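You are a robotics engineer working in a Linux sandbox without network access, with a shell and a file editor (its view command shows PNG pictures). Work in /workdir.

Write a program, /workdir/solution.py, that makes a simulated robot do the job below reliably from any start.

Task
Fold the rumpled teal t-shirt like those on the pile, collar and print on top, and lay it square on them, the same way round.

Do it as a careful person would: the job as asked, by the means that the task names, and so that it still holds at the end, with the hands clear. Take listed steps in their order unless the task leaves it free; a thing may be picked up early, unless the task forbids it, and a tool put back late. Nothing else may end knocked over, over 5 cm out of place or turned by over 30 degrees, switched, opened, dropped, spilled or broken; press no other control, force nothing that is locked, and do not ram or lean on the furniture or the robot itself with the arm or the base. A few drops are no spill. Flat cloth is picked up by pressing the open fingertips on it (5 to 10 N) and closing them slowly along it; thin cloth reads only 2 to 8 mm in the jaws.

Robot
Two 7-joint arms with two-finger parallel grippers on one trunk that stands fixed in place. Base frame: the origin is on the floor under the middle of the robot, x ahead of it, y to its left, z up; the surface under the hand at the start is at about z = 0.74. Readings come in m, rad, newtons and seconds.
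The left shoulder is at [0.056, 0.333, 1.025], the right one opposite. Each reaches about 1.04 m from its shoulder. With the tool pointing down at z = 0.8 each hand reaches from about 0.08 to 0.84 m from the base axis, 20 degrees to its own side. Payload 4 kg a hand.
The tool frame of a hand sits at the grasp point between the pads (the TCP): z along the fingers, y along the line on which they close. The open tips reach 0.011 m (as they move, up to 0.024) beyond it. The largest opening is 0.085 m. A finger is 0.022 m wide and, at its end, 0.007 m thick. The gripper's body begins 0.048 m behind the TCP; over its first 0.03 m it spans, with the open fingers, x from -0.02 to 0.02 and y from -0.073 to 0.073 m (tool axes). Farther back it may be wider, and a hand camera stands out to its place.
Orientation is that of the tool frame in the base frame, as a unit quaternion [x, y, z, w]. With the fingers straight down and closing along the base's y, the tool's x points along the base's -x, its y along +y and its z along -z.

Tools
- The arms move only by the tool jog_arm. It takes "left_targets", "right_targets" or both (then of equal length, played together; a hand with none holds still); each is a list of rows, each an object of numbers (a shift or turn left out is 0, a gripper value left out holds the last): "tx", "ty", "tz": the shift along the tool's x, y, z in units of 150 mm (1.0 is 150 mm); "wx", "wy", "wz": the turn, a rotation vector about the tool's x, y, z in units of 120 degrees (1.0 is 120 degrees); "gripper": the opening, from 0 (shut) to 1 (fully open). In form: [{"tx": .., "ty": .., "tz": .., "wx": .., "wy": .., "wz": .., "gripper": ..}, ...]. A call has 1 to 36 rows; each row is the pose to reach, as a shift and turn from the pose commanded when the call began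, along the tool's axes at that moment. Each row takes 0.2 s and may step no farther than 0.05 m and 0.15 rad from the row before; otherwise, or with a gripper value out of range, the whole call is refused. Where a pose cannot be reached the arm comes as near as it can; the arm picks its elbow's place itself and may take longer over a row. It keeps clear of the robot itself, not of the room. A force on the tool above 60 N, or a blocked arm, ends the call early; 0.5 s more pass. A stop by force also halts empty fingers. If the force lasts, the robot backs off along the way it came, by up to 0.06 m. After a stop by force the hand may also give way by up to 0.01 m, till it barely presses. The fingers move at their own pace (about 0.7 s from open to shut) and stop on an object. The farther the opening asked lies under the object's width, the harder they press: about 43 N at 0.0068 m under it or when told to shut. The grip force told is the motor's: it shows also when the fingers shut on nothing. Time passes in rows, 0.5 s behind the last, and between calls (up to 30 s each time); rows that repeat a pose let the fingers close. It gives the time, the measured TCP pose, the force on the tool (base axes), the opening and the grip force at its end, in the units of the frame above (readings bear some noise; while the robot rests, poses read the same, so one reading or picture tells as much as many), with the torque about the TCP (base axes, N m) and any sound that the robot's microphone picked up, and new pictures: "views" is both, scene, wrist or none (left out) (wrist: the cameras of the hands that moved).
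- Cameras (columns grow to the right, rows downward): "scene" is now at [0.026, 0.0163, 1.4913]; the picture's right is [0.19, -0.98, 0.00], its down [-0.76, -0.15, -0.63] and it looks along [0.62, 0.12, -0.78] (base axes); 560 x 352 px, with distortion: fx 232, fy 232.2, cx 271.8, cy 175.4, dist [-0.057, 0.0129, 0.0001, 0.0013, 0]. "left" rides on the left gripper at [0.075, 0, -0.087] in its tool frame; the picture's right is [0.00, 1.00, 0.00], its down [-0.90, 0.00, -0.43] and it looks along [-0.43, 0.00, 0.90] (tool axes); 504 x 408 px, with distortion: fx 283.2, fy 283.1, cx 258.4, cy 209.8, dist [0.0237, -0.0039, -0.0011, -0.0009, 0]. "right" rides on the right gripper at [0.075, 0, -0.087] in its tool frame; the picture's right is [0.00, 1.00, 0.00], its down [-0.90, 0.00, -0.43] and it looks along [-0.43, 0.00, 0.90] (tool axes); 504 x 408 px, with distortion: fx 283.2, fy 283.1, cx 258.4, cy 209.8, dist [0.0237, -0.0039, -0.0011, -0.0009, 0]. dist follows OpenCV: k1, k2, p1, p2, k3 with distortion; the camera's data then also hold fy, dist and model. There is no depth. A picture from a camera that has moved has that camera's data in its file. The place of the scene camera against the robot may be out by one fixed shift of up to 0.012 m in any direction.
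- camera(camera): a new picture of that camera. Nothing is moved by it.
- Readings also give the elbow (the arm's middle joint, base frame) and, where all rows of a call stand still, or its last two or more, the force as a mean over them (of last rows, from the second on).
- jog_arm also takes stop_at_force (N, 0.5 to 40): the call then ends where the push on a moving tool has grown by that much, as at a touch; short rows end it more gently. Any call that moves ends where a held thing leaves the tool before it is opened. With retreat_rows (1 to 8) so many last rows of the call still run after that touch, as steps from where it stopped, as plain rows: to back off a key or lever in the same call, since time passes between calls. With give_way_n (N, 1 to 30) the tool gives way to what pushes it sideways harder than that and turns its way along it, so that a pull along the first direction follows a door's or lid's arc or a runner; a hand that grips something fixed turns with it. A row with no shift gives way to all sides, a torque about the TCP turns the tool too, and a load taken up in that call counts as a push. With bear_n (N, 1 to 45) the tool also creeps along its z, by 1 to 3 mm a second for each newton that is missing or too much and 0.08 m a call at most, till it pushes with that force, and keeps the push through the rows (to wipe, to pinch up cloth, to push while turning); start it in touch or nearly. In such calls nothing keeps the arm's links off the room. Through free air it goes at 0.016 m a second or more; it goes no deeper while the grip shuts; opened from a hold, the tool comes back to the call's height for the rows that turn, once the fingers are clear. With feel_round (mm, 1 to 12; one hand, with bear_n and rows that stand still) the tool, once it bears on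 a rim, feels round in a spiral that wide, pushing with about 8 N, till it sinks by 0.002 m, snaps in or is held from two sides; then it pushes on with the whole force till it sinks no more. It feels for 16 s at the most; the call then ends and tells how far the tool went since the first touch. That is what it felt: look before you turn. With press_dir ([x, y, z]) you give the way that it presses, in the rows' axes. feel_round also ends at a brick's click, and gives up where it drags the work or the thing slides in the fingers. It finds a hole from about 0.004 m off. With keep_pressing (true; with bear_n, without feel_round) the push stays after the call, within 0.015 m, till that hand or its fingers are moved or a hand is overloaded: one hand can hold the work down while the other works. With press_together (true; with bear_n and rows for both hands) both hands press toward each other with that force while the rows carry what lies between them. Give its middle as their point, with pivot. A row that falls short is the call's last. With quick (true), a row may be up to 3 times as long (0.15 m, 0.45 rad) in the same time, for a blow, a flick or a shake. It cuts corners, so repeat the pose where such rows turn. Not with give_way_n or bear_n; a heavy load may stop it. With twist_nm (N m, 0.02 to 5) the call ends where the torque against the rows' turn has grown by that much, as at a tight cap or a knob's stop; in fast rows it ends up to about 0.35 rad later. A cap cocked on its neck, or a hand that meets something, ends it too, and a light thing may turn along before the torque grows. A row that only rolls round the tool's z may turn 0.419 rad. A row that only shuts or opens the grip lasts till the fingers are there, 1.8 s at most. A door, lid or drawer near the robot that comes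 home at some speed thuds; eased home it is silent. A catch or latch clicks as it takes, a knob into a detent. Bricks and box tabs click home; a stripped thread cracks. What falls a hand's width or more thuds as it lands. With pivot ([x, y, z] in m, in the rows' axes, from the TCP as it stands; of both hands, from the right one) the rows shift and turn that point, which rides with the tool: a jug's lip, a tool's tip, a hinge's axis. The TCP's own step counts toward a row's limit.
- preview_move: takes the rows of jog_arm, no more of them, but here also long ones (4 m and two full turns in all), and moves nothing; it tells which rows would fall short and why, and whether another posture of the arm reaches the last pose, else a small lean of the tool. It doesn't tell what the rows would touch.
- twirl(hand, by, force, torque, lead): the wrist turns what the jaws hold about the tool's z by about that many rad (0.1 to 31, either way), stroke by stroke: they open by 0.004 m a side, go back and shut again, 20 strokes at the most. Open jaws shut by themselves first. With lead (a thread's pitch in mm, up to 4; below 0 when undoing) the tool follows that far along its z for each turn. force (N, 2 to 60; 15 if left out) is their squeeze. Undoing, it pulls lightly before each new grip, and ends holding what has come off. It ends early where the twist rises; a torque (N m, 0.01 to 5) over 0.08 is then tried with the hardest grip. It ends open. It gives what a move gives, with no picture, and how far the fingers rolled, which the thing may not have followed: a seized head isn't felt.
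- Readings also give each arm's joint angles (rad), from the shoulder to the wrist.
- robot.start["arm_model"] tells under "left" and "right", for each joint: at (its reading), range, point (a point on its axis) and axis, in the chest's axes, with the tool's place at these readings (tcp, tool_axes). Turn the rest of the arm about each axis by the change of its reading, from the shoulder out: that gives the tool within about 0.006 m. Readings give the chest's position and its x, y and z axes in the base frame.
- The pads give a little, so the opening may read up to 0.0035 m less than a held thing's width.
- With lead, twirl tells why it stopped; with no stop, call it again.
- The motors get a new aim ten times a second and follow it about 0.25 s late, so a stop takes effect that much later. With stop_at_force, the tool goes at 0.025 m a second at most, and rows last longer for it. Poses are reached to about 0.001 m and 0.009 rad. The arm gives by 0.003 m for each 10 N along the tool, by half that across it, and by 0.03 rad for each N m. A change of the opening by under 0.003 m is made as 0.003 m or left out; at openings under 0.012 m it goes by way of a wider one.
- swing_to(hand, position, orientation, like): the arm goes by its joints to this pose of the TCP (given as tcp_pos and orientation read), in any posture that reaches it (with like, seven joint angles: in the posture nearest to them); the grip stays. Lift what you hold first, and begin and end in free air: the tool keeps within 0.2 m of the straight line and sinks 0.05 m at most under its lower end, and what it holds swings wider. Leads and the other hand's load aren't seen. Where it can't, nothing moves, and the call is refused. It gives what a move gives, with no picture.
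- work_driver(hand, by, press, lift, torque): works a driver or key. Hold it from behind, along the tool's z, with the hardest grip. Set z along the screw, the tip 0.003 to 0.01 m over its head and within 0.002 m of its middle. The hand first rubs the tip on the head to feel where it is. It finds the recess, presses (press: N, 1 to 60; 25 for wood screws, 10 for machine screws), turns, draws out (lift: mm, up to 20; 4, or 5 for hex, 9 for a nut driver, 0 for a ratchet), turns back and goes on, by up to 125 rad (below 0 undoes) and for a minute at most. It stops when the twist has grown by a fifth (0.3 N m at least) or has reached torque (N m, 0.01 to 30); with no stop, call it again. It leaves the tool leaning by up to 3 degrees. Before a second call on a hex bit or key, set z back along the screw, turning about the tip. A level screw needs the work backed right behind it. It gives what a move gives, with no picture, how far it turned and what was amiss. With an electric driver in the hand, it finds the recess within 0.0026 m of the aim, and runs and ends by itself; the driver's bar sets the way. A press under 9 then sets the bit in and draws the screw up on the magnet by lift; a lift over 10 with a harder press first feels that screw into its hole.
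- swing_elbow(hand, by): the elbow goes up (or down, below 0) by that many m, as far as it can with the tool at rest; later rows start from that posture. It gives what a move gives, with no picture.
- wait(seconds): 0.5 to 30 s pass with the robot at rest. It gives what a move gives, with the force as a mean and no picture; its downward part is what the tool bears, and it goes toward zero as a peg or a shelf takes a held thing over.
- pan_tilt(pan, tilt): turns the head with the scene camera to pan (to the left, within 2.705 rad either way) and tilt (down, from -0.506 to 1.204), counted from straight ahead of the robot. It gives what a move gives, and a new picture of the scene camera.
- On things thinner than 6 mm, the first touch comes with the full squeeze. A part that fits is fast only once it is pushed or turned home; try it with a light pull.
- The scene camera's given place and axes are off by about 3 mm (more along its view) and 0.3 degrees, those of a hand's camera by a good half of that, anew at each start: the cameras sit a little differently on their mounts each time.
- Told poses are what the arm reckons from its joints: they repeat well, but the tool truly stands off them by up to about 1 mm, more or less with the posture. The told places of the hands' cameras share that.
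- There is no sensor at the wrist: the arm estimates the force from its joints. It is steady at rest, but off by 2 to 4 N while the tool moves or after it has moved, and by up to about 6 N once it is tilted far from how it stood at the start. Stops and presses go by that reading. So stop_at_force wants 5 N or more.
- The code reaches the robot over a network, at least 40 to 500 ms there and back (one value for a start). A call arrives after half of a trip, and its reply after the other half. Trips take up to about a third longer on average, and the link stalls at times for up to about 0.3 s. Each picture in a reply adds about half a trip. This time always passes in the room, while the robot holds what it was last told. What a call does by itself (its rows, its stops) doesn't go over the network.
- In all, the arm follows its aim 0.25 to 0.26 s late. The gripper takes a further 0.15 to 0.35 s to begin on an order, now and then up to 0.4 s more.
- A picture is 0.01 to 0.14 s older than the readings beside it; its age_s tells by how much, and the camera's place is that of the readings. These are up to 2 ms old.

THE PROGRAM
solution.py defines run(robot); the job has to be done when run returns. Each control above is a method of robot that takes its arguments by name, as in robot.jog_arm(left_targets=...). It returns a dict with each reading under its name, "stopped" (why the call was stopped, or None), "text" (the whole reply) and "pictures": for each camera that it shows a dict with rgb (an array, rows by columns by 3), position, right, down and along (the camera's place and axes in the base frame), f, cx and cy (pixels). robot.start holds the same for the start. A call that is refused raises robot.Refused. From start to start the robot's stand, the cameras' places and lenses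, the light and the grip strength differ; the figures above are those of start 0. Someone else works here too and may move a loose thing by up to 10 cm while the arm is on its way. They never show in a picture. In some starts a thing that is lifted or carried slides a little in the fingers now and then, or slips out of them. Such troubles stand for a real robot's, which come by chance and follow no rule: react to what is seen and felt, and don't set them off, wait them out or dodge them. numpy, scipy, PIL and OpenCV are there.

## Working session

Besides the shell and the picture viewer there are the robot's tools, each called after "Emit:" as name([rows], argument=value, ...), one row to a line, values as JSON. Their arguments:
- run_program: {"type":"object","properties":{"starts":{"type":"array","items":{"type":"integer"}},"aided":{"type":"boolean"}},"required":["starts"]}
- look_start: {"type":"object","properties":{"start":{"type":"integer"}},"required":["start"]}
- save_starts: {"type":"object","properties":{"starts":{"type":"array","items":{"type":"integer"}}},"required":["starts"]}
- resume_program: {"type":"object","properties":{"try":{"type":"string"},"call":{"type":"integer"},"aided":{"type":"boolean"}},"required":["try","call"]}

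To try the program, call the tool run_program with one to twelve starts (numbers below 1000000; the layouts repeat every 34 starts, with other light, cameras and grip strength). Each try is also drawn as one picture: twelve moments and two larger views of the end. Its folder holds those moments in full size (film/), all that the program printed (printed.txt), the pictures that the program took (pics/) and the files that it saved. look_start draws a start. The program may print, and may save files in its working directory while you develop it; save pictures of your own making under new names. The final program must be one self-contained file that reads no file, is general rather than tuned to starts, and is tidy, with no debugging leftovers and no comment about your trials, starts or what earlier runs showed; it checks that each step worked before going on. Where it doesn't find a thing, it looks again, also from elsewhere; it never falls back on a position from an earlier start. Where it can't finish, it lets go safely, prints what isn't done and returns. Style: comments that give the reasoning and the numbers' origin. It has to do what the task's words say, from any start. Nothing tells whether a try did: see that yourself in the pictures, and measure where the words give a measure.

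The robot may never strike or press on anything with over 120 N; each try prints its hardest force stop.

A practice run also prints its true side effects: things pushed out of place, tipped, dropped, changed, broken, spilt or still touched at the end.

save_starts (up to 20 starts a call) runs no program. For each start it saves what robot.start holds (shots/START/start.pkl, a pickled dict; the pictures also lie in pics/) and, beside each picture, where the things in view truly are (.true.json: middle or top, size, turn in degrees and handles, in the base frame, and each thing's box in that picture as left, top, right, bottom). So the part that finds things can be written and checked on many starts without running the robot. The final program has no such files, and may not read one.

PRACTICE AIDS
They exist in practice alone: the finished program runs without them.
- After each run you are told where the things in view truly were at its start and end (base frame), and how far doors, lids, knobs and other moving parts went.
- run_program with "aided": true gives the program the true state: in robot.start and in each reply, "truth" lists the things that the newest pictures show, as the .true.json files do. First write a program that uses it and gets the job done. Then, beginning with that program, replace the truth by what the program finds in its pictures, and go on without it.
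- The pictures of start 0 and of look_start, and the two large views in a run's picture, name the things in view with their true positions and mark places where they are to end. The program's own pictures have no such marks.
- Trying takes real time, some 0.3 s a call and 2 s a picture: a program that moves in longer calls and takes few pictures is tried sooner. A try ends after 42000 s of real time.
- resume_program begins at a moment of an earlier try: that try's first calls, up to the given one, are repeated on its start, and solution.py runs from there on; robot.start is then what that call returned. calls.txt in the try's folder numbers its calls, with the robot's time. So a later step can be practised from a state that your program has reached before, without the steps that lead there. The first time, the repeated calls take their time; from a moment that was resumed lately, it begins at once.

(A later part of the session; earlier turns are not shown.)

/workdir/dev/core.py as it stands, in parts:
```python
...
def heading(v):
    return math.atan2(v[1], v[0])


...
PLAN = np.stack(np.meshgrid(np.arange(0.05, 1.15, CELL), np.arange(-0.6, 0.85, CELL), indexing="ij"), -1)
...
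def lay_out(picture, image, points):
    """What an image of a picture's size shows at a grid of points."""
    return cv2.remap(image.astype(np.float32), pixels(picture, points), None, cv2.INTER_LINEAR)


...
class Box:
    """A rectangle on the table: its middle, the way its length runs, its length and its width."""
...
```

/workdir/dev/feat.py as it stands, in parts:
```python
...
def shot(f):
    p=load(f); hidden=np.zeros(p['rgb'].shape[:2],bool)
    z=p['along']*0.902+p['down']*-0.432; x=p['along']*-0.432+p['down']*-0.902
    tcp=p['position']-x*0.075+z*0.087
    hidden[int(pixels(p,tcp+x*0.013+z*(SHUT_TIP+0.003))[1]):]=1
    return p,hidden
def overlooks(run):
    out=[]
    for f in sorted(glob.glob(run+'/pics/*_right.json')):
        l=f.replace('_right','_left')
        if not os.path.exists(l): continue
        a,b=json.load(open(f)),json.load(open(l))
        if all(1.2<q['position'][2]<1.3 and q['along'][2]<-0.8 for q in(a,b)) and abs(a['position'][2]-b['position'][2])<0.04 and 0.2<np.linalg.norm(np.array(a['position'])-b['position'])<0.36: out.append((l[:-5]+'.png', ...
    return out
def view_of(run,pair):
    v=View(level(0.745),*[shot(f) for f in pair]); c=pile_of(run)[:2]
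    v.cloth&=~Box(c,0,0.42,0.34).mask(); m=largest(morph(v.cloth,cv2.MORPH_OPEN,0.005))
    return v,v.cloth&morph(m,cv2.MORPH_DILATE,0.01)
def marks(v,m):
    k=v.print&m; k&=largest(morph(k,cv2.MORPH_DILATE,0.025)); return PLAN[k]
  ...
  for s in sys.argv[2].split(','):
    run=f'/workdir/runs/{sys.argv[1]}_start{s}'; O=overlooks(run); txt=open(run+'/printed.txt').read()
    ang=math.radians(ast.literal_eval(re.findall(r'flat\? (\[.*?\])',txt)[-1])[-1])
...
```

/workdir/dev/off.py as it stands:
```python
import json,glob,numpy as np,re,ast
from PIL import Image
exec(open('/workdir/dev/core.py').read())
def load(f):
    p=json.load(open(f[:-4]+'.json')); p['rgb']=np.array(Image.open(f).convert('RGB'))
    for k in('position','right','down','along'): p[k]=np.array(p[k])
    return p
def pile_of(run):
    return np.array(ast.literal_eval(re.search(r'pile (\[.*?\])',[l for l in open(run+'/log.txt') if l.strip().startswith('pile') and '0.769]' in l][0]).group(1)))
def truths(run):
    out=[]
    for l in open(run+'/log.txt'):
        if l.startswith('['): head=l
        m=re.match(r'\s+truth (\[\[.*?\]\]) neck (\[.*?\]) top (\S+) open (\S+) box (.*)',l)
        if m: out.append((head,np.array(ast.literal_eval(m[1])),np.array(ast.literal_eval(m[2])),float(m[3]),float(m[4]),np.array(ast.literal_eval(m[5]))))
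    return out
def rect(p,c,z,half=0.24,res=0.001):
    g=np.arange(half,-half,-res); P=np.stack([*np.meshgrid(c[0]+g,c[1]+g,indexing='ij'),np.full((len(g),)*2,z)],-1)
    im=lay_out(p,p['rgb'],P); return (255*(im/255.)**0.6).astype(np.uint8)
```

View /workdir/dev/t.png

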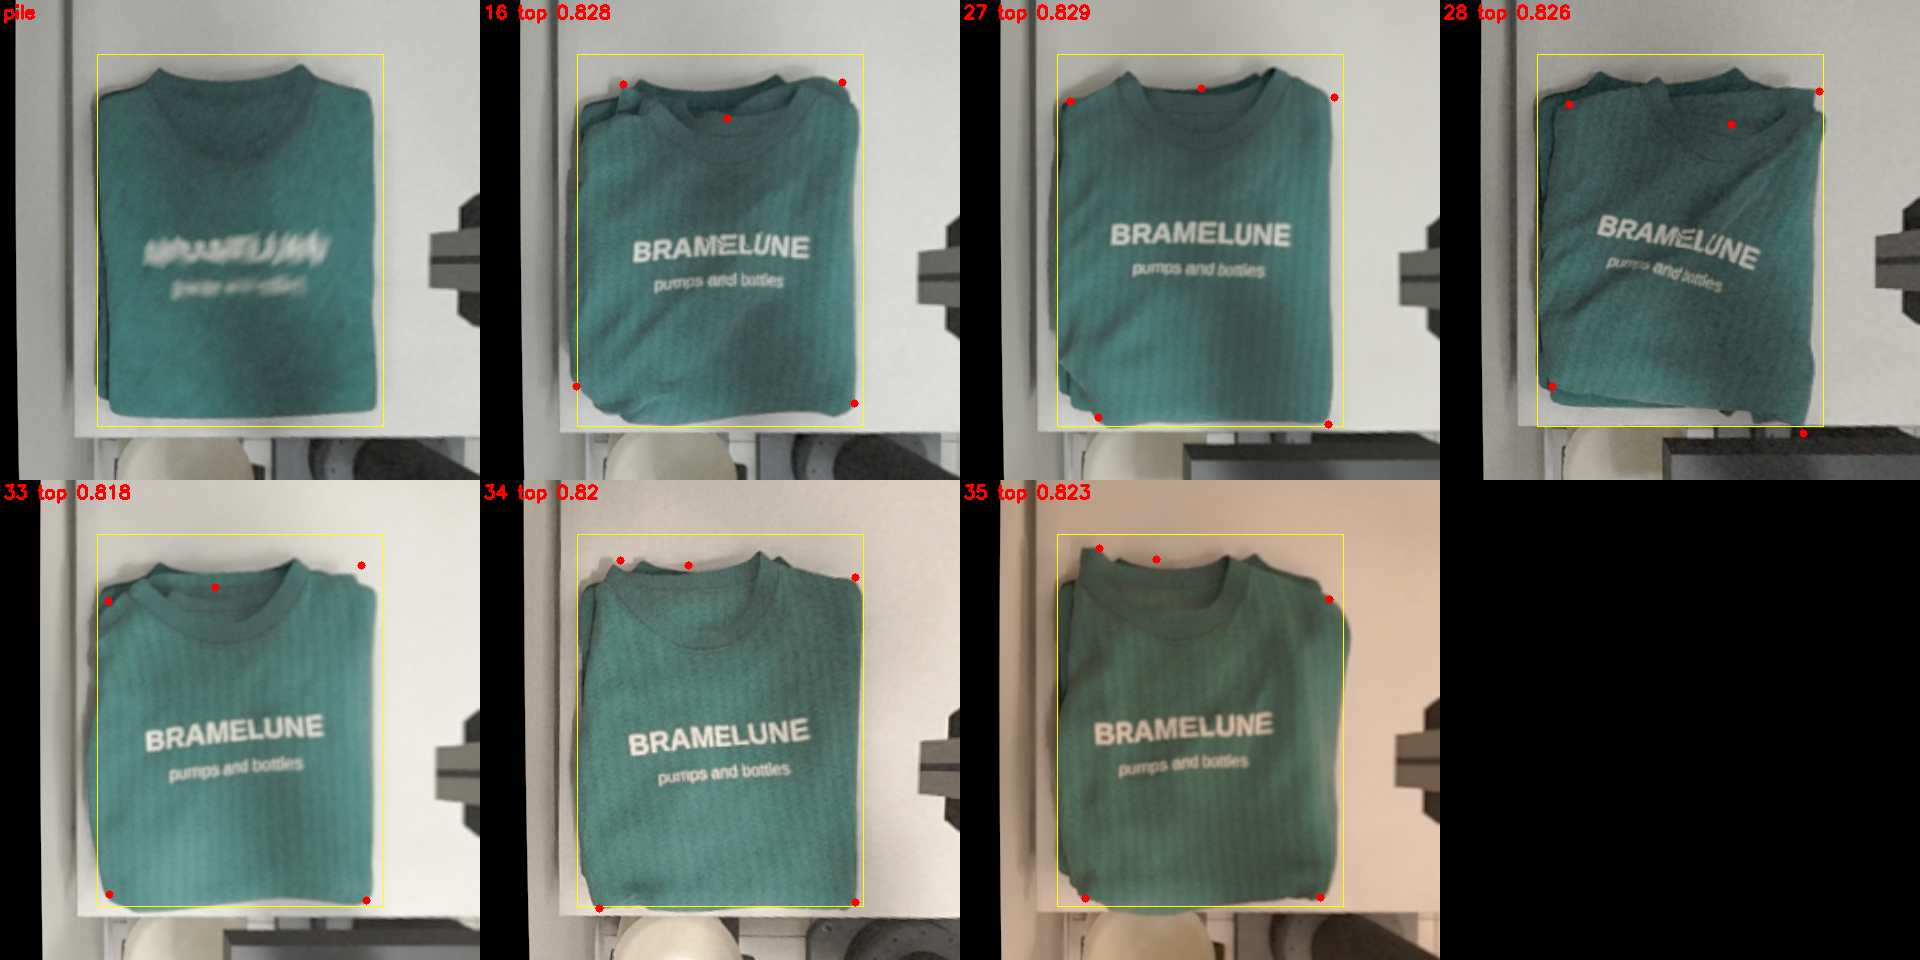

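```bash
cd /workdir/dev; cat > v6.py <<'E'
from feat import *
# hand-camera overlooks, rectified with the collar up; truth neck red
ims=[]
for s in sys.argv[2].split(','):
    run=f'/workdir/runs/{sys.argv[1]}_start{s}'; O=overlooks(run)
    for k,pair in enumerate(O[-2:]):
        v,m=view_of(run,pair); P=marks(v,m); mid=P.mean(0)
        ang=heading(mid-PLAN[m].mean(0)) if k==0 else math.pi/2
        if k==0: ang=0 if math.cos(ang)>0 else math.pi
        fr=Box(mid,ang); res=0.0016
        a=np.arange(0.26,-0.51,-res)[:480]; b=np.arange(0.384,-0.384,-res)[:480]
        A,B=np.meshgrid(a,b,indexing='ij'); G=np.dstack([mid+np.dstack([A,B])@fr.axes,np.full(A.shape,0.745)])
        im=None; near=np.full(A.shape,np.inf)
        for p,h in v.shots:
            sh=lay_out(p,p['rgb'],G); d=np.linalg.norm(G-p['position'],axis=-1); be=(lay_out(p,~h,G)>0.5)&(d<near); near[be]=d[be]
            im=sh if im is None else np.where(be[...,None],sh,im)
        im=np.ascontiguousarray((255*(im/255.)**0.6).astype(np.uint8)); cv2.line(im,(240,0),(240,480),(255,255,0),1)
        cv2.putText(im,f'{s}',(3,18),0,0.6,(255,0,0),2); ims.append(im)
ims+=[ims[0]*0]*(-len(ims)%4)
Image.fromarray(np.vstack([np.hstack(ims[i:i+4]) for i in range(0,len(ims),4)])).save('t.png')
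E
python v6.py 013 16,27,28,33,34,35
```

```text
(no output)
```

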